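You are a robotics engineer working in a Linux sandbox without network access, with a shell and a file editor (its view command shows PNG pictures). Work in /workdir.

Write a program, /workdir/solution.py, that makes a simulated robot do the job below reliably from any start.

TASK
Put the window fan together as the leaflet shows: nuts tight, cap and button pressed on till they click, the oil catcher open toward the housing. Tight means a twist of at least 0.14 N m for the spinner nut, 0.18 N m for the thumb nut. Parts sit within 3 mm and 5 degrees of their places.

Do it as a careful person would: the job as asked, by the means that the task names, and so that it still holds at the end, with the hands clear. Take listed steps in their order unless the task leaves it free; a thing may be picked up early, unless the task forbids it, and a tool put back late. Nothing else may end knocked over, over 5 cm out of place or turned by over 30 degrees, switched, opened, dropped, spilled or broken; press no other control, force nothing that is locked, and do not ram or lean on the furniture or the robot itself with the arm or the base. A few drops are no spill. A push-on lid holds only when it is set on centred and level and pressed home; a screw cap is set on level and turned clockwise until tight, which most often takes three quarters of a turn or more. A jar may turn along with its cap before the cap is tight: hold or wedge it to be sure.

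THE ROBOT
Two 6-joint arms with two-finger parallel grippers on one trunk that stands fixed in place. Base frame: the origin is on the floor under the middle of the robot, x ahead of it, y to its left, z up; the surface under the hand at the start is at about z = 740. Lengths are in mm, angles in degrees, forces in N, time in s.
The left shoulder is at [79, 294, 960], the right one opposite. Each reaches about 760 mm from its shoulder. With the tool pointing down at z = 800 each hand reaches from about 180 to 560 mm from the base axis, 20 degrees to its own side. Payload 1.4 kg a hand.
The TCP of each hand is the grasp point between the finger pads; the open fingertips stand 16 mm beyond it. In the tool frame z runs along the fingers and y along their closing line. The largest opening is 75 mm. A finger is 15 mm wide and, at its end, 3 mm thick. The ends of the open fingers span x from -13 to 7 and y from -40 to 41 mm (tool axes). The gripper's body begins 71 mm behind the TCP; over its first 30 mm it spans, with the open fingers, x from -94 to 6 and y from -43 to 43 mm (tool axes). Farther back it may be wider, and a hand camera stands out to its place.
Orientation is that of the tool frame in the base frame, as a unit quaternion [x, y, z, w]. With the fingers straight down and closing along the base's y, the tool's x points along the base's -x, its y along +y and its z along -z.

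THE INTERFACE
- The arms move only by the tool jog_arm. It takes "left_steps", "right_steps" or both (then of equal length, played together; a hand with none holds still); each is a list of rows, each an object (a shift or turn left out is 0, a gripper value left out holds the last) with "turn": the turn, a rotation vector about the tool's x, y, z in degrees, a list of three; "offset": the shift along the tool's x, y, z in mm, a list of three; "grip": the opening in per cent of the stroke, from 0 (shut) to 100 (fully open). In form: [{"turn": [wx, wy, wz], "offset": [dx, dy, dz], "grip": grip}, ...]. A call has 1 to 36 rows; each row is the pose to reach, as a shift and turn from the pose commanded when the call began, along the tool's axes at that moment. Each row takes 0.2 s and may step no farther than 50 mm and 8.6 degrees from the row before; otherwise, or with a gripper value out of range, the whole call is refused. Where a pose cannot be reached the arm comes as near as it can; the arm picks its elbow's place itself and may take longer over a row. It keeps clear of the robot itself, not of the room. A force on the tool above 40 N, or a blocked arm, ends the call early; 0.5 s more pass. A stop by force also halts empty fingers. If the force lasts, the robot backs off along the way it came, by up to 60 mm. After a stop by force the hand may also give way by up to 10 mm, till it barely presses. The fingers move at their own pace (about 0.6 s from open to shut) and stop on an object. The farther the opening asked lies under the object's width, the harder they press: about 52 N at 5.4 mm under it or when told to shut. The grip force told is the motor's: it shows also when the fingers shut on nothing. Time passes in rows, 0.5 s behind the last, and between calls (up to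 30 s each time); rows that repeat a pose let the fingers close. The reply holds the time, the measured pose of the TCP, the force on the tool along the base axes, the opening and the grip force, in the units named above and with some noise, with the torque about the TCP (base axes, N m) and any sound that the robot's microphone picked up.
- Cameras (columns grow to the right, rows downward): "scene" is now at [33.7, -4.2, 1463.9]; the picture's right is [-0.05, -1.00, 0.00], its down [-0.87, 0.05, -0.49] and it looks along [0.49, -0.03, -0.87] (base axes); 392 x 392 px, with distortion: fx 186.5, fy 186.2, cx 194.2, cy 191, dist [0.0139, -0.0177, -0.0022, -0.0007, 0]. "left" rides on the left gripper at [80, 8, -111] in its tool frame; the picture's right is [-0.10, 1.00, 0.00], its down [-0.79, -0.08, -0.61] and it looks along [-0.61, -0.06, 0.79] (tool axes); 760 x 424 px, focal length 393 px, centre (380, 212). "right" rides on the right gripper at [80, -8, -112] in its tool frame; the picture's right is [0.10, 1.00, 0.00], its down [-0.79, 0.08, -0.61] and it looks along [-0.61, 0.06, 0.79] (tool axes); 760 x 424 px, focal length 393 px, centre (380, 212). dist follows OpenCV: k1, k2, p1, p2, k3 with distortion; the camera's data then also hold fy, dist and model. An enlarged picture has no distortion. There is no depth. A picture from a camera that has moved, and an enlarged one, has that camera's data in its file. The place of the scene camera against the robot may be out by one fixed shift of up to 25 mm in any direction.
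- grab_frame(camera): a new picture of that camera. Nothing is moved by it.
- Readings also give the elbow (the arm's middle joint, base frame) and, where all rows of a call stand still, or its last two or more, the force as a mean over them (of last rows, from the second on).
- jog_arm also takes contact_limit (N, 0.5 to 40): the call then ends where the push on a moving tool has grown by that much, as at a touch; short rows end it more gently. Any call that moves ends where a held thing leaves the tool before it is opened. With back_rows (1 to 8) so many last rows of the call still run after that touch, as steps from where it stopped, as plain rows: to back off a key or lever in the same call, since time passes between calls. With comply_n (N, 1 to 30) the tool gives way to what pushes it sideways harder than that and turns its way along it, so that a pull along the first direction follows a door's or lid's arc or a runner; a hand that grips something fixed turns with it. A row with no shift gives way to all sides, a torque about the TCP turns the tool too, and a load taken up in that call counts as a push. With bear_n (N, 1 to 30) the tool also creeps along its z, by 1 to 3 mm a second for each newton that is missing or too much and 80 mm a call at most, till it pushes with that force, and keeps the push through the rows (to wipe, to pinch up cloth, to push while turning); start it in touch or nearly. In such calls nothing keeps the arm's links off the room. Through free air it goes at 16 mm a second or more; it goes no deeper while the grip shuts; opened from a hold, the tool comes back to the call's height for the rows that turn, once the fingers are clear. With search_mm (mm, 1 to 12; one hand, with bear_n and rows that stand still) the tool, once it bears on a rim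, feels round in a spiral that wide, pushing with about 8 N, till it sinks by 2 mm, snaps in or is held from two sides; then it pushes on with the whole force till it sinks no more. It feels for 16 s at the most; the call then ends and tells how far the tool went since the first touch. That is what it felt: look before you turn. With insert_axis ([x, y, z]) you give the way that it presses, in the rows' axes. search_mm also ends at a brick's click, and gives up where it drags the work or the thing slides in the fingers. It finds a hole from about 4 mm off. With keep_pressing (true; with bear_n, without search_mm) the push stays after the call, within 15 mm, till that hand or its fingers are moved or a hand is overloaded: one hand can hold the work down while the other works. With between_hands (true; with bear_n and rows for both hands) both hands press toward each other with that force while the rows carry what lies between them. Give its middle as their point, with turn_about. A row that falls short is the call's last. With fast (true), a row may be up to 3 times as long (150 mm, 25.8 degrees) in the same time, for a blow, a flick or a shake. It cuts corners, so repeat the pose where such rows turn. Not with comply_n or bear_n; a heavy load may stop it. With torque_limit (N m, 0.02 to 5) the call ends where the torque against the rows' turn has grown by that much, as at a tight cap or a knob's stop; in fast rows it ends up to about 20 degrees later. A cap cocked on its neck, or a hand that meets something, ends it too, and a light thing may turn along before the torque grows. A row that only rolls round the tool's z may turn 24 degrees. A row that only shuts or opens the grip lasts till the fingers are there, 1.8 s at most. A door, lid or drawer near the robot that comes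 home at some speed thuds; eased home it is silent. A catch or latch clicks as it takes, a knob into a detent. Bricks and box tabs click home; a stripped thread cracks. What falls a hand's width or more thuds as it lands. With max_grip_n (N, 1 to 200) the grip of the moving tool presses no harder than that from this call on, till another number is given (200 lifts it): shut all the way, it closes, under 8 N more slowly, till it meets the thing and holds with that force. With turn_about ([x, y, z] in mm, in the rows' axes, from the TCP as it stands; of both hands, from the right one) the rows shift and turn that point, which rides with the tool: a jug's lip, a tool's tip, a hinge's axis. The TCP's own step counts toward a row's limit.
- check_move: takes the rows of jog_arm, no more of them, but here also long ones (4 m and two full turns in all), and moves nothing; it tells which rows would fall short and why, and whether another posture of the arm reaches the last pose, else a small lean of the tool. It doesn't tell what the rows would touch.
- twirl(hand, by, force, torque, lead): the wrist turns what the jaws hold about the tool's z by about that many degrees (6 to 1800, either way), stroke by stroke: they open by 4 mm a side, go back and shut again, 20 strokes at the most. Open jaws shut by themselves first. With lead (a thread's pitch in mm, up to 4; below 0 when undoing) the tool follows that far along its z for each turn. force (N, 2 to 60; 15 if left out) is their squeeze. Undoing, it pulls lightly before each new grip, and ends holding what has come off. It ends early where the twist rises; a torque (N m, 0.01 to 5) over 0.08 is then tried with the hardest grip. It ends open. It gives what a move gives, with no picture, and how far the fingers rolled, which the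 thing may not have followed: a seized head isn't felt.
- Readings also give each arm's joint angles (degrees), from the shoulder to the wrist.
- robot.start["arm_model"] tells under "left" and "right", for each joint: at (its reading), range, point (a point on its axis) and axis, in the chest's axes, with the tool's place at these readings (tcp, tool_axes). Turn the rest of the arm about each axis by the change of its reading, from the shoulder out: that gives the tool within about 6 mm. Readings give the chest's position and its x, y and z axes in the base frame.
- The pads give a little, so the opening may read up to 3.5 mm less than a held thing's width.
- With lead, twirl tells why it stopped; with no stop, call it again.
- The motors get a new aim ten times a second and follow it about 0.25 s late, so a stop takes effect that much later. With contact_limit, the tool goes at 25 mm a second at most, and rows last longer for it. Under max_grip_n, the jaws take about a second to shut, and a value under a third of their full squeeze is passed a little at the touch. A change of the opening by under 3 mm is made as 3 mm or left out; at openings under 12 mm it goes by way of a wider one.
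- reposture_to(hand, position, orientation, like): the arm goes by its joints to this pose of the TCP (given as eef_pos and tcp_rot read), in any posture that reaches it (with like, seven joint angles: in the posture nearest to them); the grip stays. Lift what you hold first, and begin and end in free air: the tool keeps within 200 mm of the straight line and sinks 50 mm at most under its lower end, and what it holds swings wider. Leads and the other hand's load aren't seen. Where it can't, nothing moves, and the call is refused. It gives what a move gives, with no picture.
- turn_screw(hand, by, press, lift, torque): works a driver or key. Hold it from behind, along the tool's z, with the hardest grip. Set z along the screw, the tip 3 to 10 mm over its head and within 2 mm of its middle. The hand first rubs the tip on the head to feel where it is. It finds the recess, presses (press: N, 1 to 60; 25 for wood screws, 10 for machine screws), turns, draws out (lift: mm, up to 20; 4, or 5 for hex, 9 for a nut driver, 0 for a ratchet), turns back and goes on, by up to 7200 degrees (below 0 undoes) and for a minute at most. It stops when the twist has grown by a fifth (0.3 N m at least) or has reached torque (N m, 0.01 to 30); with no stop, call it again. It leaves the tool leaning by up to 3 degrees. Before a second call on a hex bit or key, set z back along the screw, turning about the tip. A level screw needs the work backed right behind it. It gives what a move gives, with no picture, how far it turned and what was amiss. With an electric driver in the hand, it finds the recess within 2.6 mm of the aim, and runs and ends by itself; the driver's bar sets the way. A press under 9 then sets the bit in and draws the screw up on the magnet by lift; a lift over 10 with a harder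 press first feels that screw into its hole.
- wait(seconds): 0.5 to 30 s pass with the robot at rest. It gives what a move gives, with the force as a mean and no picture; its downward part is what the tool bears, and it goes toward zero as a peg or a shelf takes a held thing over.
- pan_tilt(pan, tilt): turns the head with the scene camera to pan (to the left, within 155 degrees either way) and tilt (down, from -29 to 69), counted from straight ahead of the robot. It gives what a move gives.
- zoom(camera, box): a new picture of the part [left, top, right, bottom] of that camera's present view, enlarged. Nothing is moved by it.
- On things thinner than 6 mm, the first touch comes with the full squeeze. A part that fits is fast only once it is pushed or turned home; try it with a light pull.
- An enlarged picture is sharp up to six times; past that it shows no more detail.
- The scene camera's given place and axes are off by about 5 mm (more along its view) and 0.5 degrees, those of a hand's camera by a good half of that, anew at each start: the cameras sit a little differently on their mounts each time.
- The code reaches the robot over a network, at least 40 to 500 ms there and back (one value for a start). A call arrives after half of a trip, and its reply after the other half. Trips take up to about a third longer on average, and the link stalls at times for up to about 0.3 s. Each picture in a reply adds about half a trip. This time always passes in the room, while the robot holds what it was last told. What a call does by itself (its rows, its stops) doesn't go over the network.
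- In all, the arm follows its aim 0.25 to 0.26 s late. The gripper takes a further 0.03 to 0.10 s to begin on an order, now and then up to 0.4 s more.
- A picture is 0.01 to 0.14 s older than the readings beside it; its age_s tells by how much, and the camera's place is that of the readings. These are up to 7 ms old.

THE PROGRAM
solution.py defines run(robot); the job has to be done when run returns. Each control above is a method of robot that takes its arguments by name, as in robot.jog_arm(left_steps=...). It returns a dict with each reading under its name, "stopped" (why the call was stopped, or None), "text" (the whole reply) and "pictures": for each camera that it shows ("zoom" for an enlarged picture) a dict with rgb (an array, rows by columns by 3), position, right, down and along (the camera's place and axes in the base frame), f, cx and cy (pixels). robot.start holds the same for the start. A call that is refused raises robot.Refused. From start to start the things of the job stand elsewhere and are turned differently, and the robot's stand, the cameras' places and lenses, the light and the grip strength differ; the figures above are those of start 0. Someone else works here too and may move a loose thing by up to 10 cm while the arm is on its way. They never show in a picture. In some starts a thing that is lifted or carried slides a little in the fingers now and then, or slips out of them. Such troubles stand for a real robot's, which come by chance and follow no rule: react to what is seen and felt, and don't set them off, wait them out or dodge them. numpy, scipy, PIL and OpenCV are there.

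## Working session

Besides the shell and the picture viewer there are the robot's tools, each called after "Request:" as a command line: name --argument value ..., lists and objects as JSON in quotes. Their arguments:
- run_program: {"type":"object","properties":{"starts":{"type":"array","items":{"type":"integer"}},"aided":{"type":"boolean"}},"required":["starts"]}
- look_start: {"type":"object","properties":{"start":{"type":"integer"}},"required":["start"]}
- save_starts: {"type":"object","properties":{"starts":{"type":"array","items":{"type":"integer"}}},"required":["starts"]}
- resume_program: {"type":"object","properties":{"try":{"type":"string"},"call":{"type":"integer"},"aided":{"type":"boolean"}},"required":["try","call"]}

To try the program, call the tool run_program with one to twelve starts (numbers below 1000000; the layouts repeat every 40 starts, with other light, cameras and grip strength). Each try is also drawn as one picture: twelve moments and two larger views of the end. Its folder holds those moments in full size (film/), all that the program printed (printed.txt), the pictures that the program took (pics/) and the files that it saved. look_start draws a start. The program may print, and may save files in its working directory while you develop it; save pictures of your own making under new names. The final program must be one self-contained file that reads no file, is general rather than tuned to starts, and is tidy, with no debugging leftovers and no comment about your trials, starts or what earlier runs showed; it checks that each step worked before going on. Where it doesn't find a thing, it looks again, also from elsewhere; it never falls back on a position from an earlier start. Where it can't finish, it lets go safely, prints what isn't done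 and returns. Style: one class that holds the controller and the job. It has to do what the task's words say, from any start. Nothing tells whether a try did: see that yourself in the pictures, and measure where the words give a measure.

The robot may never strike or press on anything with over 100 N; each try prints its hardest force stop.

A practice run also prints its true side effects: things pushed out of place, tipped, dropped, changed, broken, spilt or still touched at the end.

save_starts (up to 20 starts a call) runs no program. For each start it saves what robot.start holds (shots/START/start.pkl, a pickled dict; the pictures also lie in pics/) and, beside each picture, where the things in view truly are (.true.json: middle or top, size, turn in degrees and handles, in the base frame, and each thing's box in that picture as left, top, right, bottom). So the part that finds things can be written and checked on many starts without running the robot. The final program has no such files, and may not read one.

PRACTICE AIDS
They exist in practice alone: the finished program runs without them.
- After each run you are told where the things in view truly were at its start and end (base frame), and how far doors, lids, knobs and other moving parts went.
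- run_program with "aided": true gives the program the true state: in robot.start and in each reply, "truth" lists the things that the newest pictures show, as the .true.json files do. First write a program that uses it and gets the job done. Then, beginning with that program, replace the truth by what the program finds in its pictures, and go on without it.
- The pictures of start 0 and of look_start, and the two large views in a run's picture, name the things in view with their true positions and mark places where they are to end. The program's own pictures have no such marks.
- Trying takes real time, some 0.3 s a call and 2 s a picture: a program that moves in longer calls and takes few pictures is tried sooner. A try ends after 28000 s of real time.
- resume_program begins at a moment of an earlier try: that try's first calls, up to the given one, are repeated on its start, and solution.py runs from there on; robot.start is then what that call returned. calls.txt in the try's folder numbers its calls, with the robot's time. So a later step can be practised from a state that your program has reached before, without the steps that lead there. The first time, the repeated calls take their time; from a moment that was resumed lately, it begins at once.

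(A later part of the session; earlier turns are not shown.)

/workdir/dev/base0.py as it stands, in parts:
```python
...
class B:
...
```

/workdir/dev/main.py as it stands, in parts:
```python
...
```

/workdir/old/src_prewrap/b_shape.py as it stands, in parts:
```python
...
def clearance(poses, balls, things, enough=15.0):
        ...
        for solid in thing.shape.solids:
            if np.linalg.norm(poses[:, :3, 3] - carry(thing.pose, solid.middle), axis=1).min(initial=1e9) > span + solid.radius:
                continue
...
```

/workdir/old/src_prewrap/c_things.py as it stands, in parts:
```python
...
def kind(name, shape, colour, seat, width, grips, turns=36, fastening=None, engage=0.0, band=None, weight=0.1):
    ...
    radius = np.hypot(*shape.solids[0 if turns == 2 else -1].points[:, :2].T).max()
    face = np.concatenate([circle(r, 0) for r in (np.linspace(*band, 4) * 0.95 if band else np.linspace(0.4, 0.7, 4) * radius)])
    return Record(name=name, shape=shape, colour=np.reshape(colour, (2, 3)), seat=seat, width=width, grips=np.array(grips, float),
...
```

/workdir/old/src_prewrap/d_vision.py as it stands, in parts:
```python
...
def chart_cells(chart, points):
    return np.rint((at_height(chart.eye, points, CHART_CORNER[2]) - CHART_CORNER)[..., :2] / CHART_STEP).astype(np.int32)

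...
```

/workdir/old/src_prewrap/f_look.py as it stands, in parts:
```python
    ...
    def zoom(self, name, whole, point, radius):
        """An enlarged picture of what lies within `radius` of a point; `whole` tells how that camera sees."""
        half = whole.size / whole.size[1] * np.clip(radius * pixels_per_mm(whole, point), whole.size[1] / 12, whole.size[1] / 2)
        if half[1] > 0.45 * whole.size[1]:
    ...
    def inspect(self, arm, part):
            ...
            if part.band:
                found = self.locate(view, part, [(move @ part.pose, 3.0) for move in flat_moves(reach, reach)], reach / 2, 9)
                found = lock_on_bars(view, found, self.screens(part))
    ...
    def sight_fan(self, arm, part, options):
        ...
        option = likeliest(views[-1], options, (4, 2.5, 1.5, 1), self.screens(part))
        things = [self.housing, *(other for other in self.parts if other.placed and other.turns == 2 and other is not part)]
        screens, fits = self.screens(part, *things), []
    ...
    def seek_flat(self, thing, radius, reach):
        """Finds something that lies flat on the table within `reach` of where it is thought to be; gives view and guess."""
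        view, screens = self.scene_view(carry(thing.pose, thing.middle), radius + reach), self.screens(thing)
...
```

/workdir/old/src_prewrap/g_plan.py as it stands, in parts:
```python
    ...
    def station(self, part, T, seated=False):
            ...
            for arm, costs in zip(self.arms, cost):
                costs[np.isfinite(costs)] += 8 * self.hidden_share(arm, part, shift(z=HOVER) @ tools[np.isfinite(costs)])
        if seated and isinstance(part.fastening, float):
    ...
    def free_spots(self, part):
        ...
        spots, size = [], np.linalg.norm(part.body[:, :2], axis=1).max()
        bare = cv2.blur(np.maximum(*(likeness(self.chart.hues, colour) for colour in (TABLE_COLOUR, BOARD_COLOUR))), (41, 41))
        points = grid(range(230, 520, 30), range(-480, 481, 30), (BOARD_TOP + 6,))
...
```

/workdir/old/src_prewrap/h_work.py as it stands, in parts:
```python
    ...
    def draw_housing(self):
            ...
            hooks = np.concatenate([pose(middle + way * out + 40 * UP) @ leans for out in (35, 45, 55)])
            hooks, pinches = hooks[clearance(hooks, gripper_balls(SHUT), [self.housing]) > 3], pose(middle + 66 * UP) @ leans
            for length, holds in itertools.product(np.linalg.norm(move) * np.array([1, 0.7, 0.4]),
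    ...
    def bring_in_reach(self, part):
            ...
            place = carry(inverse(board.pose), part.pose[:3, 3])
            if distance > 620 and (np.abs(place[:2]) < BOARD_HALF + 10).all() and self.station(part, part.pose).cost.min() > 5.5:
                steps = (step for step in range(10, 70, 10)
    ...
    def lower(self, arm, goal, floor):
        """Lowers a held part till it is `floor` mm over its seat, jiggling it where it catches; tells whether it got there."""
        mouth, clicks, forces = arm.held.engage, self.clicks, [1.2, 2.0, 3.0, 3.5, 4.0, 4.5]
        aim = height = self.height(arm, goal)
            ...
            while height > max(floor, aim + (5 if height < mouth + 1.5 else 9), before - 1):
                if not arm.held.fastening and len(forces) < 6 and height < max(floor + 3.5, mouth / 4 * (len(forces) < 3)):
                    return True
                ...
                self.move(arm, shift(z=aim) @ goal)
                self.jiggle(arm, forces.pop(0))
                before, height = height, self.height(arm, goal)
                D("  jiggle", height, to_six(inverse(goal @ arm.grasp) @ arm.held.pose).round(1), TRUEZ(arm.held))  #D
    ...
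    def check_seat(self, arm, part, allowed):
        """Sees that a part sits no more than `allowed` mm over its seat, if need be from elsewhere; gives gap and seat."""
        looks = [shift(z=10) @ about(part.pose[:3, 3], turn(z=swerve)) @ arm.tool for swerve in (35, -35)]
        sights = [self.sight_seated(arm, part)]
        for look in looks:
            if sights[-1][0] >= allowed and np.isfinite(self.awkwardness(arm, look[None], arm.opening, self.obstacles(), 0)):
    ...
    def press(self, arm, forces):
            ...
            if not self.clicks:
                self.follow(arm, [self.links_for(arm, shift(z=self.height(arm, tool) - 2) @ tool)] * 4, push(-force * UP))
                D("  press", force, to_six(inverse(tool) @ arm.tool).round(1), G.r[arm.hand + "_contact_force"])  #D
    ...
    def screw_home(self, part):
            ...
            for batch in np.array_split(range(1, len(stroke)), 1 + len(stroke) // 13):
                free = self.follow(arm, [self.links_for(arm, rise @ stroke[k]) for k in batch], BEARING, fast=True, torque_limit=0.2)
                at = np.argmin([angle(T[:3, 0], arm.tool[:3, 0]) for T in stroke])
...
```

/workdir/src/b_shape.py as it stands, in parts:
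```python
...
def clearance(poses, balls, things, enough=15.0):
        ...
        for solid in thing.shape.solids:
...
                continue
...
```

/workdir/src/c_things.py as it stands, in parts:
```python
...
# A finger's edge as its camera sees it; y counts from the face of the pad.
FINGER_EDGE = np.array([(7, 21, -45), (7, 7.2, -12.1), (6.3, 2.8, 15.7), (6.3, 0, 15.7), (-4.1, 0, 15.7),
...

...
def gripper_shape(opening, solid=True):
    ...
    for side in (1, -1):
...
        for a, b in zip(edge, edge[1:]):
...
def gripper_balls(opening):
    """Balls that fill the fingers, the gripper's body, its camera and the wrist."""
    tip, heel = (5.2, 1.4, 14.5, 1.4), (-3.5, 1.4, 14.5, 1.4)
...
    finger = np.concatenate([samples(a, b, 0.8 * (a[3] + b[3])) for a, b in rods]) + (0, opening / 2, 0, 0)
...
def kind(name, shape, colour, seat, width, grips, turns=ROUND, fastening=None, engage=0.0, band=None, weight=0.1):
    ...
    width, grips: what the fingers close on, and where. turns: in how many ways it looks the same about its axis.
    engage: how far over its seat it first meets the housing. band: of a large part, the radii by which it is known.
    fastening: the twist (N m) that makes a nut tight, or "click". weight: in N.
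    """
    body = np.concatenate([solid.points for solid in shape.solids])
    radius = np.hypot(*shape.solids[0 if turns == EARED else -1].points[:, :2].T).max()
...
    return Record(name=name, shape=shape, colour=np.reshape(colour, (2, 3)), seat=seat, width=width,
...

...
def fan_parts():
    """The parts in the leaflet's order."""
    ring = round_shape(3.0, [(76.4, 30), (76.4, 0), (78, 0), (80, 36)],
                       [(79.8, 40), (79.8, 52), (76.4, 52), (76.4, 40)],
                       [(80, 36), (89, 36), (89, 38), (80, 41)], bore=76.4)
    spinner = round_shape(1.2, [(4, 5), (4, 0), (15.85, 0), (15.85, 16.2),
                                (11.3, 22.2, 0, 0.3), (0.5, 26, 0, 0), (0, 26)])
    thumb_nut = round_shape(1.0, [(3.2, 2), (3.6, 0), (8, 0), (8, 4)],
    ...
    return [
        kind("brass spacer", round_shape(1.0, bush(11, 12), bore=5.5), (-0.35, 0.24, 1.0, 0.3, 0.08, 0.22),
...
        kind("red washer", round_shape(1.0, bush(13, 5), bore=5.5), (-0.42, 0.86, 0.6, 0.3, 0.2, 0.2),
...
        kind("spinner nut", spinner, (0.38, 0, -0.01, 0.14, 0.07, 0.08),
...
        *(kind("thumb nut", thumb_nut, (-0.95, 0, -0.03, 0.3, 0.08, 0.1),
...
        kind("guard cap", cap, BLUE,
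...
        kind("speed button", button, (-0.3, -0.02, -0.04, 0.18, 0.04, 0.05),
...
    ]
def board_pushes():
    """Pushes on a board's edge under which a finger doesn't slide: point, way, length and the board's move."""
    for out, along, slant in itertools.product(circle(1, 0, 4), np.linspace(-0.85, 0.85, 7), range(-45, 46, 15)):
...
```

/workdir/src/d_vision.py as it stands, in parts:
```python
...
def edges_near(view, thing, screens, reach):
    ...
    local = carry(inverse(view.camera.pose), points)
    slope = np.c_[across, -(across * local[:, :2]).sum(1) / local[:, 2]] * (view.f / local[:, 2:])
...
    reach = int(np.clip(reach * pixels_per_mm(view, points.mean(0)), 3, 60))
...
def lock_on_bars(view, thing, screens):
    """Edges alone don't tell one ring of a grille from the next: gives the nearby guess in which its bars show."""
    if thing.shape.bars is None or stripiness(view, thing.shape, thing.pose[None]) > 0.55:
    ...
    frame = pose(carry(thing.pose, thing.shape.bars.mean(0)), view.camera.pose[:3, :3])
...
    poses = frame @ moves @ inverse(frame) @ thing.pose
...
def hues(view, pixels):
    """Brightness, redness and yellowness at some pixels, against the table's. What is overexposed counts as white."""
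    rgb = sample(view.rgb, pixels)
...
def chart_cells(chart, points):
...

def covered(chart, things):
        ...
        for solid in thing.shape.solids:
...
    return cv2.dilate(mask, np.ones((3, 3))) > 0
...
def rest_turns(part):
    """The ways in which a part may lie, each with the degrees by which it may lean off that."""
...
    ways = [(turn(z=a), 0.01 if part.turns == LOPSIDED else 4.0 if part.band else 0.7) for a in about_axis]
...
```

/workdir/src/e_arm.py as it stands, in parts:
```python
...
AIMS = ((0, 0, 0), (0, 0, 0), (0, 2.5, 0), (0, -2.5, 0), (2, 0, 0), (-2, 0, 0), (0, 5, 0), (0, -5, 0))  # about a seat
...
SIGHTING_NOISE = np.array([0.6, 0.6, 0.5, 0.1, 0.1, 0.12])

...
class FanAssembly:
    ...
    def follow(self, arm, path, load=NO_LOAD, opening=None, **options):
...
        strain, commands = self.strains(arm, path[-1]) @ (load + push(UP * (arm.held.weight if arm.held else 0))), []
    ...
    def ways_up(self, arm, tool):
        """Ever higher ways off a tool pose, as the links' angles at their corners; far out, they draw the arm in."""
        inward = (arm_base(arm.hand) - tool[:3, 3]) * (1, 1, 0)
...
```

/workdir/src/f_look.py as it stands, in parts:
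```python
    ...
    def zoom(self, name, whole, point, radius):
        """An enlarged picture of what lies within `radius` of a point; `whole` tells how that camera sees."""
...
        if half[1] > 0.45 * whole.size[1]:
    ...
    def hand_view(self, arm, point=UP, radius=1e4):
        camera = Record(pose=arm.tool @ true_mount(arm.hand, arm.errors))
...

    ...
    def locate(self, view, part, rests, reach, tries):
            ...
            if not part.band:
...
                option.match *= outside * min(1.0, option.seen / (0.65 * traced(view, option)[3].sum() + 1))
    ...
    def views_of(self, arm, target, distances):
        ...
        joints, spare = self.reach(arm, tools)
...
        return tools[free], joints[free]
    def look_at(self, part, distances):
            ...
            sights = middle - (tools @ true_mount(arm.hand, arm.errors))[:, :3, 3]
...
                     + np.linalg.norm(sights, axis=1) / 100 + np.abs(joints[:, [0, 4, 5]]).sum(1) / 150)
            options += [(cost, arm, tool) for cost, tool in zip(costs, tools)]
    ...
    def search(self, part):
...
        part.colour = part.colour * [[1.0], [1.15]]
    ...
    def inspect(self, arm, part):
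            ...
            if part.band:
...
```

```bash
cd /workdir && python3 - <<'E'
import sys,re,glob; sys.path.insert(0,'/workdir/tools')
from sub import *
def lines(f,start,n,new):
    "replace n lines beginning with the one that starts with `start` (stripped); new is indented like it"
    p='/workdir/src/'+f; L=open(p).read().split('\n'); ks=[k for k,l in enumerate(L) if l.strip().startswith(start)]; assert len(ks)==1,(f,start,ks)
    k=ks[0]; ind=L[k][:len(L[k])-len(L[k].lstrip())]; L[k:k+n]=[ind+l if l else l for l in new.split('\n')]; open(p,'w').write('\n'.join(L))
lines('b_shape.py','if np.linalg.norm(poses[:, :3, 3] - carry',1,'''apart = np.linalg.norm(poses[:, :3, 3] - carry(thing.pose, solid.middle), axis=1)
if apart.min(initial=1e9) > span + solid.radius:''')
lines('c_things.py','FINGER_EDGE = ',2,'''FINGER_EDGE = np.array([(7, 21, -45), (7, 7.2, -12.1), (6.3, 2.8, 15.7), (6.3, 0, 15.7), (-4.1, 0, 15.7),
                        (-9.8, -0.4, 8), (-21.3, 0.2, -3), (-33, 0.9, -17), (-45, 1.6, -31)])
FINGER_ROOT = np.array([(7, 0, -63), (7, 27, -63), (-75, 0, -63)])
FINGER_BACK = np.array([(-4.1, 2.8, 15.7), (7, 0, -12.1), (-33, 7.2, -17)])''')
lines('c_things.py','edge, root, back = ',2,'edge, root, back = ((p + (0, opening / 2, 0)) * (1, side, 1) for p in (FINGER_EDGE, FINGER_ROOT, FINGER_BACK))')
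lines('c_things.py','tip, heel = ',3,'''tip, heel = (5.2, 1.4, 14.5, 1.4), (-3.5, 1.4, 14.5, 1.4)
front, rear = (3.6, 3.6, -12, 3.6), (-26, 3.6, -13, 3.6)
rods = [(tip, tip), (heel, heel), (tip, heel), (tip, front), (front, (-4, 13, -56, 12)),
        (heel, rear), (rear, (-66, 10, -62, 10)), ((0, 1.6, 12, 1.6), (-35, 11, -58, 11))]''')
lines('c_things.py','face = np.concatenate([circle(r, 0)',5,'''rings = np.linspace(*band, 4) * 0.95 if band else np.linspace(0.4, 0.7, 4) * radius
return Record(name=name, shape=shape, colour=np.reshape(colour, (2, 3)), seat=seat, width=width,
              grips=np.array(grips, float), turns=turns, fastening=fastening, engage=engage, band=band,
              weight=weight, body=body, middle=UP * body[:, 2].max() / 2, radius=radius,
              face=np.concatenate([circle(r, 0) for r in rings]), reversible=name in ("brass spacer", "red washer"),
              pose=None, sure=False, last=None, doubts=[], placed=False, done=False)''')
lines('c_things.py','ring = round_shape(3.0',3,'''ring = round_shape(3.0, [(76.4, 30), (76.4, 0), (78, 0), (80, 36)],
                   [(79.8, 40), (79.8, 52), (76.4, 52), (76.4, 40)],
                   [(80, 36), (89, 36), (89, 38), (80, 41)], bore=76.4)
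spinner = round_shape(1.2, [(4, 5), (4, 0), (15.85, 0), (15.85, 16.2),
                            (11.3, 22.2, 0, 0.3), (0.5, 26, 0, 0), (0, 26)])''')
lines('c_things.py','kind("brass spacer"',17,'''kind("brass spacer", round_shape(1.0, bush(11, 12), bore=5.5), (-0.35, 0.24, 1.0, 0.3, 0.08, 0.22),
     seat=shift(z=20.5), width=22, grips=on_axis(8, 10, 12), engage=61, weight=0.35),
kind("grease ring", ring, (-0.35, -0.01, -0.02, 0.17, 0.05, 0.05), band=(78, 94),
     seat=shift(z=25), width=3.5, grips=grid((0,), (-78.1, 78.1), (48, 51)), engage=35, weight=0.9),
kind("fan wheel", wheel_shape(), BLUE, band=(8, 68),
     seat=shift(z=32.5), width=40, grips=on_axis(24, 27), engage=49, weight=0.6),
kind("red washer", round_shape(1.0, bush(13, 5), bore=5.5), (-0.42, 0.86, 0.6, 0.3, 0.2, 0.2),
     seat=shift(z=62.5), width=26, grips=on_axis(6, 8), engage=19),
kind("spinner nut", spinner, (0.38, 0, -0.01, 0.14, 0.07, 0.08),
     seat=shift(z=67.5), width=31, grips=on_axis(9, 11, 13), engage=14, fastening=0.14),
kind("fan guard", guard_shape(), (0.27, 0.01, 0.06, 0.16, 0.06, 0.07), band=(25, 95), turns=EARED,
     seat=shift(z=62), width=40, grips=on_axis(48, 50), engage=16, weight=1.2),
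*(kind("thumb nut", thumb_nut, (-0.95, 0, -0.03, 0.3, 0.08, 0.1),
       seat=shift(*at, 102), width=26, grips=on_axis(9, 11, 13), engage=12, fastening=0.18) for at in STUDS),
kind("guard cap", cap, BLUE,
     seat=shift(z=115), width=34, grips=on_axis(8, 10), engage=7, fastening="click"),
kind("oil catcher", catcher, (-0.15, 0.3, 1.0, 0.4, 0.11, 0.25), turns=SQUARE,
     seat=shift(-40, -132.4, 30) @ turn(x=-90), width=50, grips=grid((-11, 0, 11), (0,), (13,)), engage=24),
kind("speed button", button, (-0.3, -0.02, -0.04, 0.18, 0.04, 0.05),
     seat=shift(*BUTTON_PIN, 31), width=24.5, grips=on_axis(9, 11, 13), engage=11, fastening="click"),''')
sub('c_things.py',"band: of a large part, the radii by which it is known.\n","band: of a large part, the radii by which it is known.\n    fastening: the twist (N m) that makes a nut tight, or \"click\". weight: in N.\n")
lines('c_things.py','"""Pushes on a board',1,'"""Pushes on a board\'s edge under which a finger doesn\'t slide: point, way, length and the board\'s move."""')
lines('d_vision.py','slope = np.c_[across',1,'''slope = np.c_[across, -(across * local[:, :2]).sum(1) / local[:, 2]] * (view.f / local[:, 2:])
slope = slope @ view.camera.pose[:3, :3].T''')
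lines('d_vision.py','"""Edges alone',1,'"""Edges alone don\'t tell one ring of a grille from the next: gives the nearby guess in which its bars show."""')
lines('d_vision.py','moves = shifts(grid((0,), range(-4, 5)',1,'''tilts = np.array([turn(x=tilt) for tilt in range(-16, 17)])
moves = shifts(grid((0,), range(-4, 5), range(-10, 11)))[:, None] @ tilts''')
lines('d_vision.py','"""Brightness, redness',1,'"""Brightness, redness and yellowness at some pixels, against the table\'s. What is overexposed counts as white."""')
lines('d_vision.py','return np.rint((at_height',1,'''offsets = at_height(chart.eye, points, CHART_CORNER[2]) - CHART_CORNER
return np.rint(offsets[..., :2] / CHART_STEP).astype(np.int32)''')
lines('d_vision.py','cv2.fillConvexPoly',1,'''cells = chart_cells(chart, carry(thing.pose, solid.points))
cv2.fillConvexPoly(mask, cv2.convexHull(cells[:, ::-1].copy()), 1)''')
lines('d_vision.py','about_axis = ',1,'about_axis = range(0, 360 // part.turns, {LOPSIDED: 6, EARED: 4}.get(part.turns, 15))')
lines('e_arm.py','"""Leads the links',1,'"""Leads the links along a path, ahead of their friction, and ends with a load on what the tool touches."""')
lines('e_arm.py','"""Ever higher ways',1,'"""Ever higher ways off a tool pose, as the links\' angles at their corners; far out, they draw the arm in."""')
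lines('f_look.py','half = whole.size / whole.size[1]',1,'half = whole.size * np.clip(radius * pixels_per_mm(whole, point) / whole.size[1], 1 / 12, 1 / 2)')
lines('f_look.py','return new_view(self.zoom(arm.hand',1,'''whole = new_view(self.robot.start["pictures"][arm.hand], camera)
return new_view(self.zoom(arm.hand, whole, point, radius), camera)''')
lines('f_look.py','outside = clearance(option.pose',1,'''probes = np.pad(part.middle + part.face, ((0, 0), (0, 1)))
outside = clearance(option.pose[None], probes, self.fan(part))[0] > -4''')
lines('f_look.py','free = (spare > 14)',1,'''room = clearance(tools, gripper_balls(STROKE), self.obstacles(), 40)
free = (spare > 14) & (joints[:, 1:3] > (-22, 42)).all(1) & (room > 38)''')
lines('f_look.py','costs = (8 * self.hidden_share',2,'''slant = np.abs(unit(sights) @ part.pose[:3, 2])
costs = (8 * self.hidden_share(arm, part, tools) + 6 * np.abs(slant - 0.75) + self.wariness(arm, tools)
         + np.linalg.norm(sights, axis=1) / 100 + np.abs(joints[:, [0, 4, 5]]).sum(1) / 150)''')
lines('f_look.py','"""Seeks a part anew',1,'"""Seeks a part anew, less sure of its colour; also from the hands, where it was and behind the housing."""')
lines('f_look.py','found = self.locate(view, part, [(move @ part.pose',1,'''rests = [(move @ part.pose, 3.0) for move in flat_moves(reach, reach)]
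found = self.locate(view, part, rests, reach / 2, 9)''')
lines('f_look.py','things = [self.housing, *(other for',1,'things = [thing for thing in self.fan(part) if thing.turns in (LOPSIDED, EARED)]')
lines('f_look.py','*guesses, found = max(fits',1,'*guesses, found = max(fits, key=lambda each: sum(g.support * g.match for g in each) + 15 * (each is fits[0]))')
lines('f_look.py','"""Finds something that lies flat',1,'"""Finds something that lies level within `reach` of where it is thought to be; gives view and guess."""')
lines('f_look.py','arm.mount = arm.errors',1,'''spread = np.array([0.6, 0.6, 0.6, 0.25, 0.25, 0.25]) if fingers.match > 0.6 else ERROR_SPREAD[12:]
arm.mount = arm.errors[12:].copy(), spread''')
lines('f_look.py','"""A tool pose from which the hand',1,'"""A tool pose from which the hand\'s camera sees the housing, and its posture, unlike those used."""')
lines('f_look.py','"""Looks at the housing from one posture',2,'''"""Looks at the housing from one posture after another, till the arm's errors rest on `count` sightings."""
before = self.housing.pose, list(arm.sightings), arm.errors
used = [sighting.bent for sighting in arm.sightings]''')
lines('g_plan.py','"""A cost for each tool pose',1,'"""A cost for each tool pose, reached from `rise` above: it grows with lean, near joint limits and things."""')
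lines('g_plan.py','costs[np.isfinite(costs)] +=',1,'''possible = np.isfinite(costs)
costs[possible] += 8 * self.hidden_share(arm, part, shift(z=HOVER) @ tools[possible])''')
lines('g_plan.py','bare = cv2.blur(np.maximum',1,'''bare = np.maximum(likeness(self.chart.hues, TABLE_COLOUR), likeness(self.chart.hues, BOARD_COLOUR))
bare = cv2.blur(bare, (41, 41))''')
lines('g_plan.py','room = clearance(shifts(points + 100',2,'''raised = [Record(shape=t.shape, pose=shift(z=100) @ t.pose) for t in self.obstacles(part, *self.boards)]
room = clearance(shifts(points + 100 * UP), np.c_[rim, np.zeros(len(rim))], raised, 70)''')
lines('g_plan.py','"""The next carry of a part',1,'"""The next carry of a part: to its seat or, to take it anew, to a free spot. Gives arm, grasp and end pose."""')
lines('g_plan.py','flat, on_side = ',2,'''flat, on_side = yaws[:{EARED: 4, SQUARE: 8}.get(part.turns, 1)], [] if part.band else yaws @ turn(x=-90)
same_side_up = flat @ turn(x=180 * (part.pose[2, 2] < 0))
first, second = (on_side, same_side_up) if part.turns == SQUARE else (flat, on_side)''')
lines('h_work.py','costs = np.array([self.awkwardness(arm, tools, opening, self.obstacles(), 40)',3,'''ends = pose(move + 30 * unit(move)) @ tools
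costs = np.array([self.awkwardness(arm, tools, opening, self.obstacles(), 40)
                  + 0.3 * self.awkwardness(arm, ends, opening, self.fixtures, 40) for arm in self.arms])''')
lines('h_work.py','hooks, pinches = ',1,'''hooks = hooks[clearance(hooks, gripper_balls(SHUT), [self.housing]) > 3]
pinches = pose(middle + 66 * UP) @ leans''')
lines('h_work.py','if distance > 620',3,'''on_it = (np.abs(place[:2]) < BOARD_HALF + 10).all()
if on_it and distance > 620 and self.station(part, part.pose).cost.min() > 5.5:
    inward = unit((base - part.pose[:3, 3]) * (1, 1, 0))
    steps = (step for step in range(10, 70, 10)
             if self.station(part, pose(step * inward) @ part.pose).cost.min() < 4.6)''')
lines('h_work.py','"""Lowers a held part',1,'"""Lowers a held part to `floor` mm over its seat, jiggling where it catches; tells whether it got there."""')
lines('h_work.py','if not arm.held.fastening and len(forces) < 6',3,'''near_enough = height < max(floor + 3.5, mouth / 4 if jiggles > 3 else 0)
if jiggles and near_enough and not arm.held.fastening:
    return True
patience = 6 if height < mouth - 2.5 else 3 if self.aside(arm, goal) < 2 else 1
if jiggles >= patience or not self.holds(arm):''')
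sub('h_work.py','mouth, clicks, forces = arm.held.engage, self.clicks, [1.2, 2.0, 3.0, 3.5, 4.0, 4.5]','mouth, clicks, jiggles = arm.held.engage, self.clicks, 0')
sub('h_work.py','''                self.jiggle(arm, forces.pop(0))
                before, height = height, self.height(arm, goal)''','''                self.jiggle(arm, JIGGLES[jiggles])
                before, height, jiggles = height, self.height(arm, goal), jiggles + 1''')
sub('e_arm.py','SIGHTING_NOISE =','JIGGLES = (1.2, 2.0, 3.0, 3.5, 4.0, 4.5)  # N\nSIGHTING_NOISE =')
lines('h_work.py','"""Presses a held cap',1,'"""Presses a held cap on its pin or sets a held nut on its thread; tells whether it is on, not beside."""')
lines('h_work.py','"""Looks at a part on the fan',1,'"""Looks at a part on the fan; gives how high it sits over its seat (infinite if off it), and that seat."""')
lines('h_work.py','"""Sees that a part sits no more',1,'"""Sees that a part sits within `allowed` mm over its seat, if need be from elsewhere; gives gap and seat."""')
lines('h_work.py','for look in looks:',2,'''for look, cost in zip(looks, self.awkwardness(arm, np.array(looks), arm.opening, self.obstacles(), 0)):
    if sights[-1][0] >= allowed and np.isfinite(cost):''')
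lines('h_work.py','self.follow(arm, [self.links_for(arm, shift(z=self.height(arm, tool) - 2)',1,'''links = self.links_for(arm, shift(z=self.height(arm, tool) - 2) @ tool)
self.follow(arm, [links] * 4, push(-force * UP))''')
lines('h_work.py','free = self.follow(arm, [self.links_for(arm, rise',1,'''path = [self.links_for(arm, rise @ stroke[k]) for k in batch]
free = self.follow(arm, path, BEARING, fast=True, torque_limit=0.2)''')
lines('i_job.py','self.move(arm, shift(z=20 + part.engage',1,'''carried = arm.tool[2, 3] > arm.taken_at[2, 3] + 5
self.move(arm, shift(z=20 + part.engage * carried) @ arm.tool, pace=5)''')
E
python3 tools/wrap.py go | grep -E 'LONG'; python3 tools/wrap.py; tools/build.sh final; awk 'length>120' solution.py | wc -l; grep -n -A3 '^$' solution.py | awk -F'[:-]' '{if ($0 ~ /^[0-9]+[:-]$/) c++; else c=0; if (c>2) print "3 blank at",$1}'; tools/build.sh; (cd tools; python3 t_one.py | grep seat; python3 t_route.py | head -3; python3 t_b.py 020_start55 | tail -3; python3 t_held.py '(3,)' a | head -1)
```

```text
2073 solution.py
0
2179 solution.py
953  seat using 0.88 179 [1.3 -1.6 -0.5 -0.3] guard 0.30 117 [0.4 1.4 -0.8 0.7] part 0.84 [0.1 0.1 -0.1 0.6 0.2 0.1]
994  seat using 0.90 186 [1.7 -2.2 -0.3 -0.2] guard 0.36 114 [0.9 1. -0.6 0.7] part 0.86 [0.1 0. -0.1 0.4 0.3 0.1]
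415 TIGHT travel -11.50 [15.66 0.39]
[ 693. -436.  795.] tilt 1 j3 38 18.7 fixture/board
[ 688. -435.  819.] tilt 2 j3 41 20.2 fixture/board
25 scene [0.7 0.86] [0. 0. -3.9 -0.56 0.91 0. ] 0.88 [ 592.3 -102.6 804.5] tilt 0 dir -104 yaw -89.5
[608.77 184.34 740.    -0.     0.     0.5 ] [610.45 186.81 740.    -0.    -0.     0.49]
[ 612.85 -387.95  740.      0.     -0.      0.47] [ 613.12 -388.52  740.      0.      0.      0.41]
3 50 now [-1.79  0.01  0.93] free [-1.93 -0.34  0.01  0.29  1.06] sd 0.71 truth [-1.61 -0.54  0.67] corr 0.52Exception ignored on flushing sys.stdout:
BrokenPipeError: [Errno 32] Broken pipe
```

```bash
cd /workdir && cp solution.py old/sol025.py && cp -r src old/src025
```

```text
(no output)
```

Request:
run_program --starts '[104,106,109,120,121,122,128,139]'

```text
start 104: the program ran to its end; ended at 1803 s after 870 calls; force stops 0; side effects: none; picture: runs/025_start104/film.png
truly, at the start (base frame, mm): window fan housing middle [596.0, -53.0, 799.0], turned -89.0 degrees; brass spacer middle [483.0, 364.0, 756.0], turned -113.0 degrees; grease ring middle [698.0, 304.0, 776.0], turned 83.0 degrees; fan wheel middle [392.0, 198.0, 759.0], turned -145.0 degrees; red washer middle [724.0, 135.0, 760.0], turned -90.0 degrees; fan guard middle [669.0, -310.0, 780.0], turned -90.0 degrees; spinner nut middle [511.0, -414.0, 763.0], turned -156.0 degrees; thumb nut middle [536.0, -238.0, 758.0], turned 134.0 degrees; thumb nut middle [421.0, -447.0, 748.0], turned 141.0 degrees; guard cap middle [400.0, -258.0, 746.0], turned -103.0 degrees; speed button middle [416.0, -383.0, 750.0], turned 65.0 degrees; fan wheel board middle [614.0, 240.0, 751.0], turned -90.0 degrees
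truly, at the end (base frame, mm): window fan housing middle [446.0, -47.0, 799.0], turned -87.0 degrees; grease ring middle [466.0, -47.0, 796.0], turned 0.0 degrees; fan wheel middle [466.0, -48.0, 793.0], turned -167.0 degrees; fan guard middle [467.0, -47.0, 837.0], turned -88.0 degrees; oil catcher middle [347.0, -12.0, 775.0], turned -88.0 degrees; spinner nut middle [467.0, -46.0, 826.0], turned 56.0 degrees; thumb nut middle [387.0, -133.0, 854.0], turned -86.0 degrees; thumb nut middle [546.0, 40.0, 854.0], turned -95.0 degrees; guard cap middle [467.0, -47.0, 867.0], turned 79.0 degrees; speed button middle [339.0, -87.0, 786.0], turned -123.0 degrees
The fan is put together.

start 106: the program ran to its end; ended at 2550 s after 1408 calls; force stops 0; side effects: none; picture: runs/025_start106/film.png
truly, at the start (base frame, mm): window fan housing middle [611.0, -39.0, 799.0], turned -87.0 degrees; grease ring middle [683.0, 267.0, 776.0], turned -90.0 degrees; fan wheel middle [532.0, 167.0, 765.0], turned -90.0 degrees; fan guard middle [716.0, -401.0, 780.0], turned 168.0 degrees; oil catcher middle [409.0, 181.0, 765.0], turned 147.0 degrees; spinner nut middle [448.0, -193.0, 758.0], turned -103.0 degrees; thumb nut middle [547.0, -457.0, 758.0], turned 79.0 degrees; thumb nut middle [459.0, -395.0, 758.0], turned -134.0 degrees; guard cap middle [381.0, -252.0, 746.0], turned -24.0 degrees; speed button middle [473.0, -462.0, 760.0], turned -54.0 degrees; red lacquer tray middle [484.0, -785.0, 749.0], turned -90.0 degrees
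truly, at the end (base frame, mm): window fan housing middle [457.0, -59.0, 799.0], turned -83.0 degrees; grease ring middle [477.0, -56.0, 796.0], turned -127.0 degrees; fan wheel middle [478.0, -59.0, 793.0], turned -152.0 degrees; fan guard middle [478.0, -57.0, 837.0], turned -83.0 degrees; oil catcher middle [356.0, -33.0, 775.0], turned -83.0 degrees; spinner nut middle [478.0, -57.0, 826.0], turned 141.0 degrees; thumb nut middle [407.0, -150.0, 854.0], turned 55.0 degrees; thumb nut middle [550.0, 36.0, 854.0], turned -39.0 degrees; guard cap middle [478.0, -57.0, 867.0], turned 43.0 degrees; speed button middle [355.0, -108.0, 786.0], turned 5.0 degrees
The fan is put together.

start 109: the program ran to its end; ended at 1615 s after 862 calls; force stops 0; side effects: none; picture: runs/025_start109/film.png
truly, at the start (base frame, mm): window fan housing middle [563.0, 20.0, 799.0], turned -94.0 degrees; brass spacer middle [358.0, 172.0, 746.0], turned 100.0 degrees; grease ring middle [725.0, 365.0, 774.0], turned 121.0 degrees; fan wheel middle [477.0, 231.0, 765.0], turned -90.0 degrees; red washer middle [674.0, 185.0, 760.0], turned -90.0 degrees; fan guard middle [619.0, -260.0, 780.0], turned -90.0 degrees; oil catcher middle [483.0, 475.0, 753.0], turned 156.0 degrees; spinner nut middle [385.0, -291.0, 758.0], turned 71.0 degrees; thumb nut middle [407.0, -202.0, 758.0], turned 149.0 degrees; thumb nut middle [349.0, -239.0, 748.0], turned -112.0 degrees; guard cap middle [476.0, -398.0, 756.0], turned -10.0 degrees; speed button middle [386.0, -362.0, 755.0], turned 92.0 degrees; fan wheel board middle [564.0, 290.0, 751.0], turned -90.0 degrees; fan guard board middle [564.0, -280.0, 745.0], turned -90.0 degrees
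truly, at the end (base frame, mm): window fan housing middle [450.0, 8.0, 799.0], turned -95.0 degrees; grease ring middle [472.0, 6.0, 796.0], turned 46.0 degrees; fan wheel middle [470.0, 8.0, 793.0], turned 56.0 degrees; fan guard middle [471.0, 6.0, 837.0], turned -95.0 degrees; oil catcher middle [356.0, 57.0, 775.0], turned -95.0 degrees; spinner nut middle [471.0, 6.0, 826.0], turned 145.0 degrees; thumb nut middle [561.0, 82.0, 854.0], turned -161.0 degrees; thumb nut middle [381.0, -69.0, 854.0], turned -7.0 degrees; guard cap middle [471.0, 6.0, 867.0], turned 35.0 degrees; speed button middle [339.0, -17.0, 786.0], turned -142.0 degrees
The fan is put together.

start 120: the program ran to its end; ended at 1973 s after 1008 calls; force stops 0; side effects: none; picture: runs/025_start120/film.png
truly, at the start (base frame, mm): window fan housing middle [567.0, -35.0, 799.0], turned -84.0 degrees; brass spacer middle [263.0, 256.0, 746.0], turned -143.0 degrees; grease ring middle [681.0, 306.0, 776.0], turned -109.0 degrees; fan wheel middle [477.0, 181.0, 765.0], turned -90.0 degrees; red washer middle [674.0, 135.0, 760.0], turned -90.0 degrees; fan guard middle [589.0, -365.0, 780.0], turned 95.0 degrees; oil catcher middle [353.0, 356.0, 753.0], turned -93.0 degrees; spinner nut middle [364.0, -190.0, 753.0], turned 22.0 degrees; thumb nut middle [390.0, -240.0, 752.0], turned -101.0 degrees; thumb nut middle [414.0, -296.0, 758.0], turned 109.0 degrees; guard cap middle [342.0, -347.0, 746.0], turned 89.0 degrees; speed button middle [493.0, -197.0, 760.0], turned 70.0 degrees; fan wheel board middle [564.0, 240.0, 751.0], turned -90.0 degrees
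truly, at the end (base frame, mm): window fan housing middle [467.0, -44.0, 799.0], turned -85.0 degrees; grease ring middle [486.0, -42.0, 796.0], turned -148.0 degrees; fan wheel middle [489.0, -43.0, 793.0], turned -83.0 degrees; fan guard middle [488.0, -42.0, 837.0], turned 94.0 degrees; oil catcher middle [367.0, -12.0, 775.0], turned -86.0 degrees; spinner nut middle [488.0, -42.0, 826.0], turned 113.0 degrees; thumb nut middle [411.0, -131.0, 854.0], turned 7.0 degrees; thumb nut middle [564.0, 47.0, 854.0], turned -112.0 degrees; guard cap middle [488.0, -42.0, 867.0], turned -37.0 degrees; speed button middle [362.0, -87.0, 786.0], turned -115.0 degrees
The fan is put together.

start 121: the program ran to its end; ended at 1624 s after 862 calls; force stops 0; side effects: none; picture: runs/025_start121/film.png
truly, at the start (base frame, mm): window fan housing middle [544.0, -95.0, 799.0], turned -90.0 degrees; brass spacer middle [313.0, 276.0, 746.0], turned -175.0 degrees; grease ring middle [678.0, 275.0, 776.0], turned -90.0 degrees; fan wheel middle [428.0, 133.0, 765.0], turned -54.0 degrees; red washer middle [680.0, 89.0, 760.0], turned -89.0 degrees; fan guard middle [633.0, -357.0, 780.0], turned -89.0 degrees; oil catcher middle [484.0, 318.0, 775.0], turned -35.0 degrees; spinner nut middle [408.0, -236.0, 759.0], turned 111.0 degrees; thumb nut middle [482.0, -264.0, 758.0], turned -125.0 degrees; thumb nut middle [398.0, -412.0, 753.0], turned -82.0 degrees; guard cap middle [483.0, -409.0, 756.0], turned -155.0 degrees; speed button middle [374.0, -506.0, 750.0], turned 176.0 degrees; fan wheel board middle [567.0, 192.0, 751.0], turned -89.0 degrees; fan guard board middle [578.0, -378.0, 745.0], turned -89.0 degrees
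truly, at the end (base frame, mm): window fan housing middle [466.0, -91.0, 799.0], turned -89.0 degrees; grease ring middle [487.0, -90.0, 796.0], turned -133.0 degrees; fan wheel middle [488.0, -91.0, 793.0], turned -73.0 degrees; fan guard middle [487.0, -91.0, 837.0], turned -89.0 degrees; oil catcher middle [368.0, -54.0, 775.0], turned -89.0 degrees; spinner nut middle [487.0, -90.0, 826.0], turned -173.0 degrees; thumb nut middle [568.0, -6.0, 854.0], turned -140.0 degrees; thumb nut middle [405.0, -175.0, 854.0], turned -141.0 degrees; guard cap middle [487.0, -91.0, 867.0], turned 86.0 degrees; speed button middle [358.0, -128.0, 786.0], turned -33.0 degrees
The fan is put together.

start 122: the program ran to its end; ended at 2099 s after 1023 calls; force stops 0; side effects: none; picture: runs/025_start122/film.png
truly, at the start (base frame, mm): window fan housing middle [550.0, 38.0, 799.0], turned -87.0 degrees; brass spacer middle [518.0, 224.0, 756.0], turned -169.0 degrees; grease ring middle [638.0, 456.0, 776.0], turned -172.0 degrees; fan wheel middle [376.0, 306.0, 762.0], turned 110.0 degrees; red washer middle [674.0, 235.0, 760.0], turned -90.0 degrees; fan guard middle [618.0, -357.0, 780.0], turned 132.0 degrees; oil catcher middle [476.0, 481.0, 775.0], turned -20.0 degrees; spinner nut middle [493.0, -117.0, 763.0], turned -136.0 degrees; thumb nut middle [390.0, -125.0, 752.0], turned -80.0 degrees; thumb nut middle [345.0, -186.0, 748.0], turned -69.0 degrees; guard cap middle [391.0, -243.0, 754.0], turned 69.0 degrees; speed button middle [370.0, -368.0, 750.0], turned 129.0 degrees; fan wheel board middle [564.0, 340.0, 751.0], turned -90.0 degrees; red lacquer tray middle [434.0, -685.0, 749.0], turned -90.0 degrees; fan guard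 board middle [564.0, -230.0, 745.0], turned -90.0 degrees
truly, at the end (base frame, mm): window fan housing middle [450.0, 54.0, 799.0], turned -87.0 degrees; grease ring middle [471.0, 54.0, 796.0], turned 135.0 degrees; fan wheel middle [470.0, 54.0, 793.0], turned -170.0 degrees; fan guard middle [471.0, 55.0, 837.0], turned 93.0 degrees; oil catcher middle [351.0, 88.0, 775.0], turned -87.0 degrees; spinner nut middle [471.0, 55.0, 826.0], turned -104.0 degrees; thumb nut middle [393.0, -33.0, 854.0], turned -35.0 degrees; thumb nut middle [549.0, 143.0, 854.0], turned -13.0 degrees; guard cap middle [471.0, 55.0, 867.0], turned -39.0 degrees; speed button middle [344.0, 13.0, 786.0], turned -37.0 degrees
The fan is put together.

start 128: the program ran to its end; ended at 1909 s after 995 calls; force stops 0; side effects: none; picture: runs/025_start128/film.png
truly, at the start (base frame, mm): window fan housing middle [648.0, -34.0, 799.0], turned -88.0 degrees; brass spacer middle [523.0, 365.0, 756.0], turned 77.0 degrees; grease ring middle [771.0, 343.0, 776.0], turned 140.0 degrees; fan wheel middle [444.0, 207.0, 759.0], turned -141.0 degrees; red washer middle [776.0, 155.0, 760.0], turned -90.0 degrees; fan guard middle [723.0, -290.0, 780.0], turned -90.0 degrees; oil catcher middle [469.0, 358.0, 765.0], turned -129.0 degrees; spinner nut middle [482.0, -314.0, 753.0], turned -68.0 degrees; thumb nut middle [455.0, -231.0, 748.0], turned 90.0 degrees; thumb nut middle [450.0, -399.0, 748.0], turned 102.0 degrees; guard cap middle [546.0, -459.0, 753.0], turned -23.0 degrees; speed button middle [575.0, -229.0, 760.0], turned 170.0 degrees
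truly, at the end (base frame, mm): window fan housing middle [446.0, -23.0, 799.0], turned -81.0 degrees; grease ring middle [468.0, -21.0, 796.0], turned 71.0 degrees; fan wheel middle [466.0, -19.0, 793.0], turned 77.0 degrees; fan guard middle [467.0, -20.0, 837.0], turned -81.0 degrees; oil catcher middle [344.0, -1.0, 775.0], turned -81.0 degrees; spinner nut middle [467.0, -20.0, 826.0], turned 31.0 degrees; thumb nut middle [399.0, -115.0, 854.0], turned 166.0 degrees; thumb nut middle [535.0, 76.0, 854.0], turned -92.0 degrees; guard cap middle [467.0, -20.0, 867.0], turned 68.0 degrees; speed button middle [345.0, -75.0, 786.0], turned -140.0 degrees
The fan is put together.

start 139: the program ran to its end; ended at 2067 s after 1102 calls; force stops 0; side effects: none; picture: runs/025_start139/film.png
truly, at the start (base frame, mm): window fan housing middle [664.0, 48.0, 799.0], turned -94.0 degrees; brass spacer middle [387.0, 388.0, 746.0], turned -145.0 degrees; grease ring middle [715.0, 361.0, 776.0], turned -89.0 degrees; fan wheel middle [565.0, 260.0, 765.0], turned -89.0 degrees; fan guard middle [699.0, -201.0, 780.0], turned 97.0 degrees; oil catcher middle [513.0, 388.0, 775.0], turned 107.0 degrees; spinner nut middle [474.0, -317.0, 753.0], turned -103.0 degrees; thumb nut middle [526.0, -311.0, 758.0], turned -147.0 degrees; thumb nut middle [547.0, -379.0, 758.0], turned -87.0 degrees; guard cap middle [439.0, -133.0, 746.0], turned -119.0 degrees; speed button middle [449.0, -210.0, 750.0], turned 170.0 degrees; red lacquer tray middle [534.0, -685.0, 749.0], turned -90.0 degrees
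truly, at the end (base frame, mm): window fan housing middle [463.0, 37.0, 799.0], turned -103.0 degrees; grease ring middle [484.0, 33.0, 796.0], turned -170.0 degrees; fan wheel middle [483.0, 31.0, 793.0], turned -149.0 degrees; fan guard middle [484.0, 31.0, 837.0], turned 77.0 degrees; oil catcher middle [376.0, 97.0, 775.0], turned -104.0 degrees; spinner nut middle [483.0, 32.0, 826.0], turned -14.0 degrees; thumb nut middle [384.0, -31.0, 854.0], turned -95.0 degrees; thumb nut middle [582.0, 95.0, 854.0], turned 81.0 degrees; guard cap middle [484.0, 31.0, 867.0], turned -71.0 degrees; speed button middle [350.0, 26.0, 786.0], turned -150.0 degrees
The fan is put together.
```

```bash
cd /workdir && ls && cat tools/s.sh && cat tools/build.sh && python3 tools/tries.py '025*' | head -14
```

```text
__pycache__
dev
old
pics
runs
shots
solution.py
src
start0
tmp
tools
#!/bin/bash
# s.sh run : short summary of each start
for d in /workdir/runs/$1_start*; do echo "== $(basename $d) $(grep DONE $d/dbg.txt | awk '{printf "%s ",$1}')"; grep -E 'TROUBLE|TEXT|Error|TIGHT|board|REFUSED|^[0-9]* found|line ' $d/dbg.txt | grep -v -E 'heard: (snap|click).\]|torque grew' | cut -c1-${2:-170} | head -${3:-14}; grep END $d/dbg.txt | sed -E 's#/-?[0-9]+( |$)# #g'; done
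#!/bin/bash
# build.sh final | build.sh dev/xx.py
cd /workdir
if [ "$1" = final ]; then cat src/*.py | grep -v '#D$' > solution.py; else cat src/*.py dev/dbg.py ${1:-dev/main.py} > solution.py; fi
python -m py_compile solution.py && wc -l solution.py
spacer {1: 8} []
ring {1: 8} []
wheel {1: 8} []
washer {1: 8} []
spinner {1: 8} []
guard {1: 8} []
nut1 {1: 7, 2: 1} []
nut2 {1: 8} []
cap {1: 7, 9: 1} [(9, '0', '025:122')]
catcher {1: 7, 17: 1} [(17, '125', '025:106')]
button {1: 6, 2: 2} []
[(20, 1), (25, 1), (30, 1), (30, 1), (35, 1), (40, 1), (45, 1), (45, 1)]
```

```bash
cd /workdir && tools/s.sh 025 130 12 | grep -v -E 'END|held thing left'
```

```text
== 025_start104 204 237 265 292 420 455 623 746 789 837 867 
== 025_start106 218 244 270 304 453 507 742 924 956 1358 1405 
167 TROUBLE it isn't where it was
471 board [-10.59 21.62 -4.64]
1132 TROUBLE it doesn't go on
1302 TROUBLE it doesn't go on
== 025_start109 172 204 233 262 399 436 607 724 753 814 858 
== 025_start120 194 225 258 284 430 468 766 897 930 975 1005 
== 025_start121 163 192 221 257 394 446 618 750 779 823 859 
399 TROUBLE it isn't where it was
== 025_start122 168 198 228 254 396 435 611 745 941 986 1019 
885 TROUBLE it doesn't go on
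945 TROUBLE it isn't where it was
== 025_start128 189 246 282 337 500 560 761 888 917 950 983 
203 board [-5.43 -12.61 3.45]
298 board [-26.56 27.11 -6.58]
521 board [-20.46 -39.42 10.23]
994 board [-20.5 -18.15 11.14]
== 025_start139 187 219 276 335 513 569 760 932 967 1051 1083 
223 TROUBLE it isn't where it was
292 board [-21.48 41.54 -10.15]
533 board [-1.08 -41.93 6.41]
998 TROUBLE it isn't where it was
1101 board [-17.89 26.98 -10.42]
```

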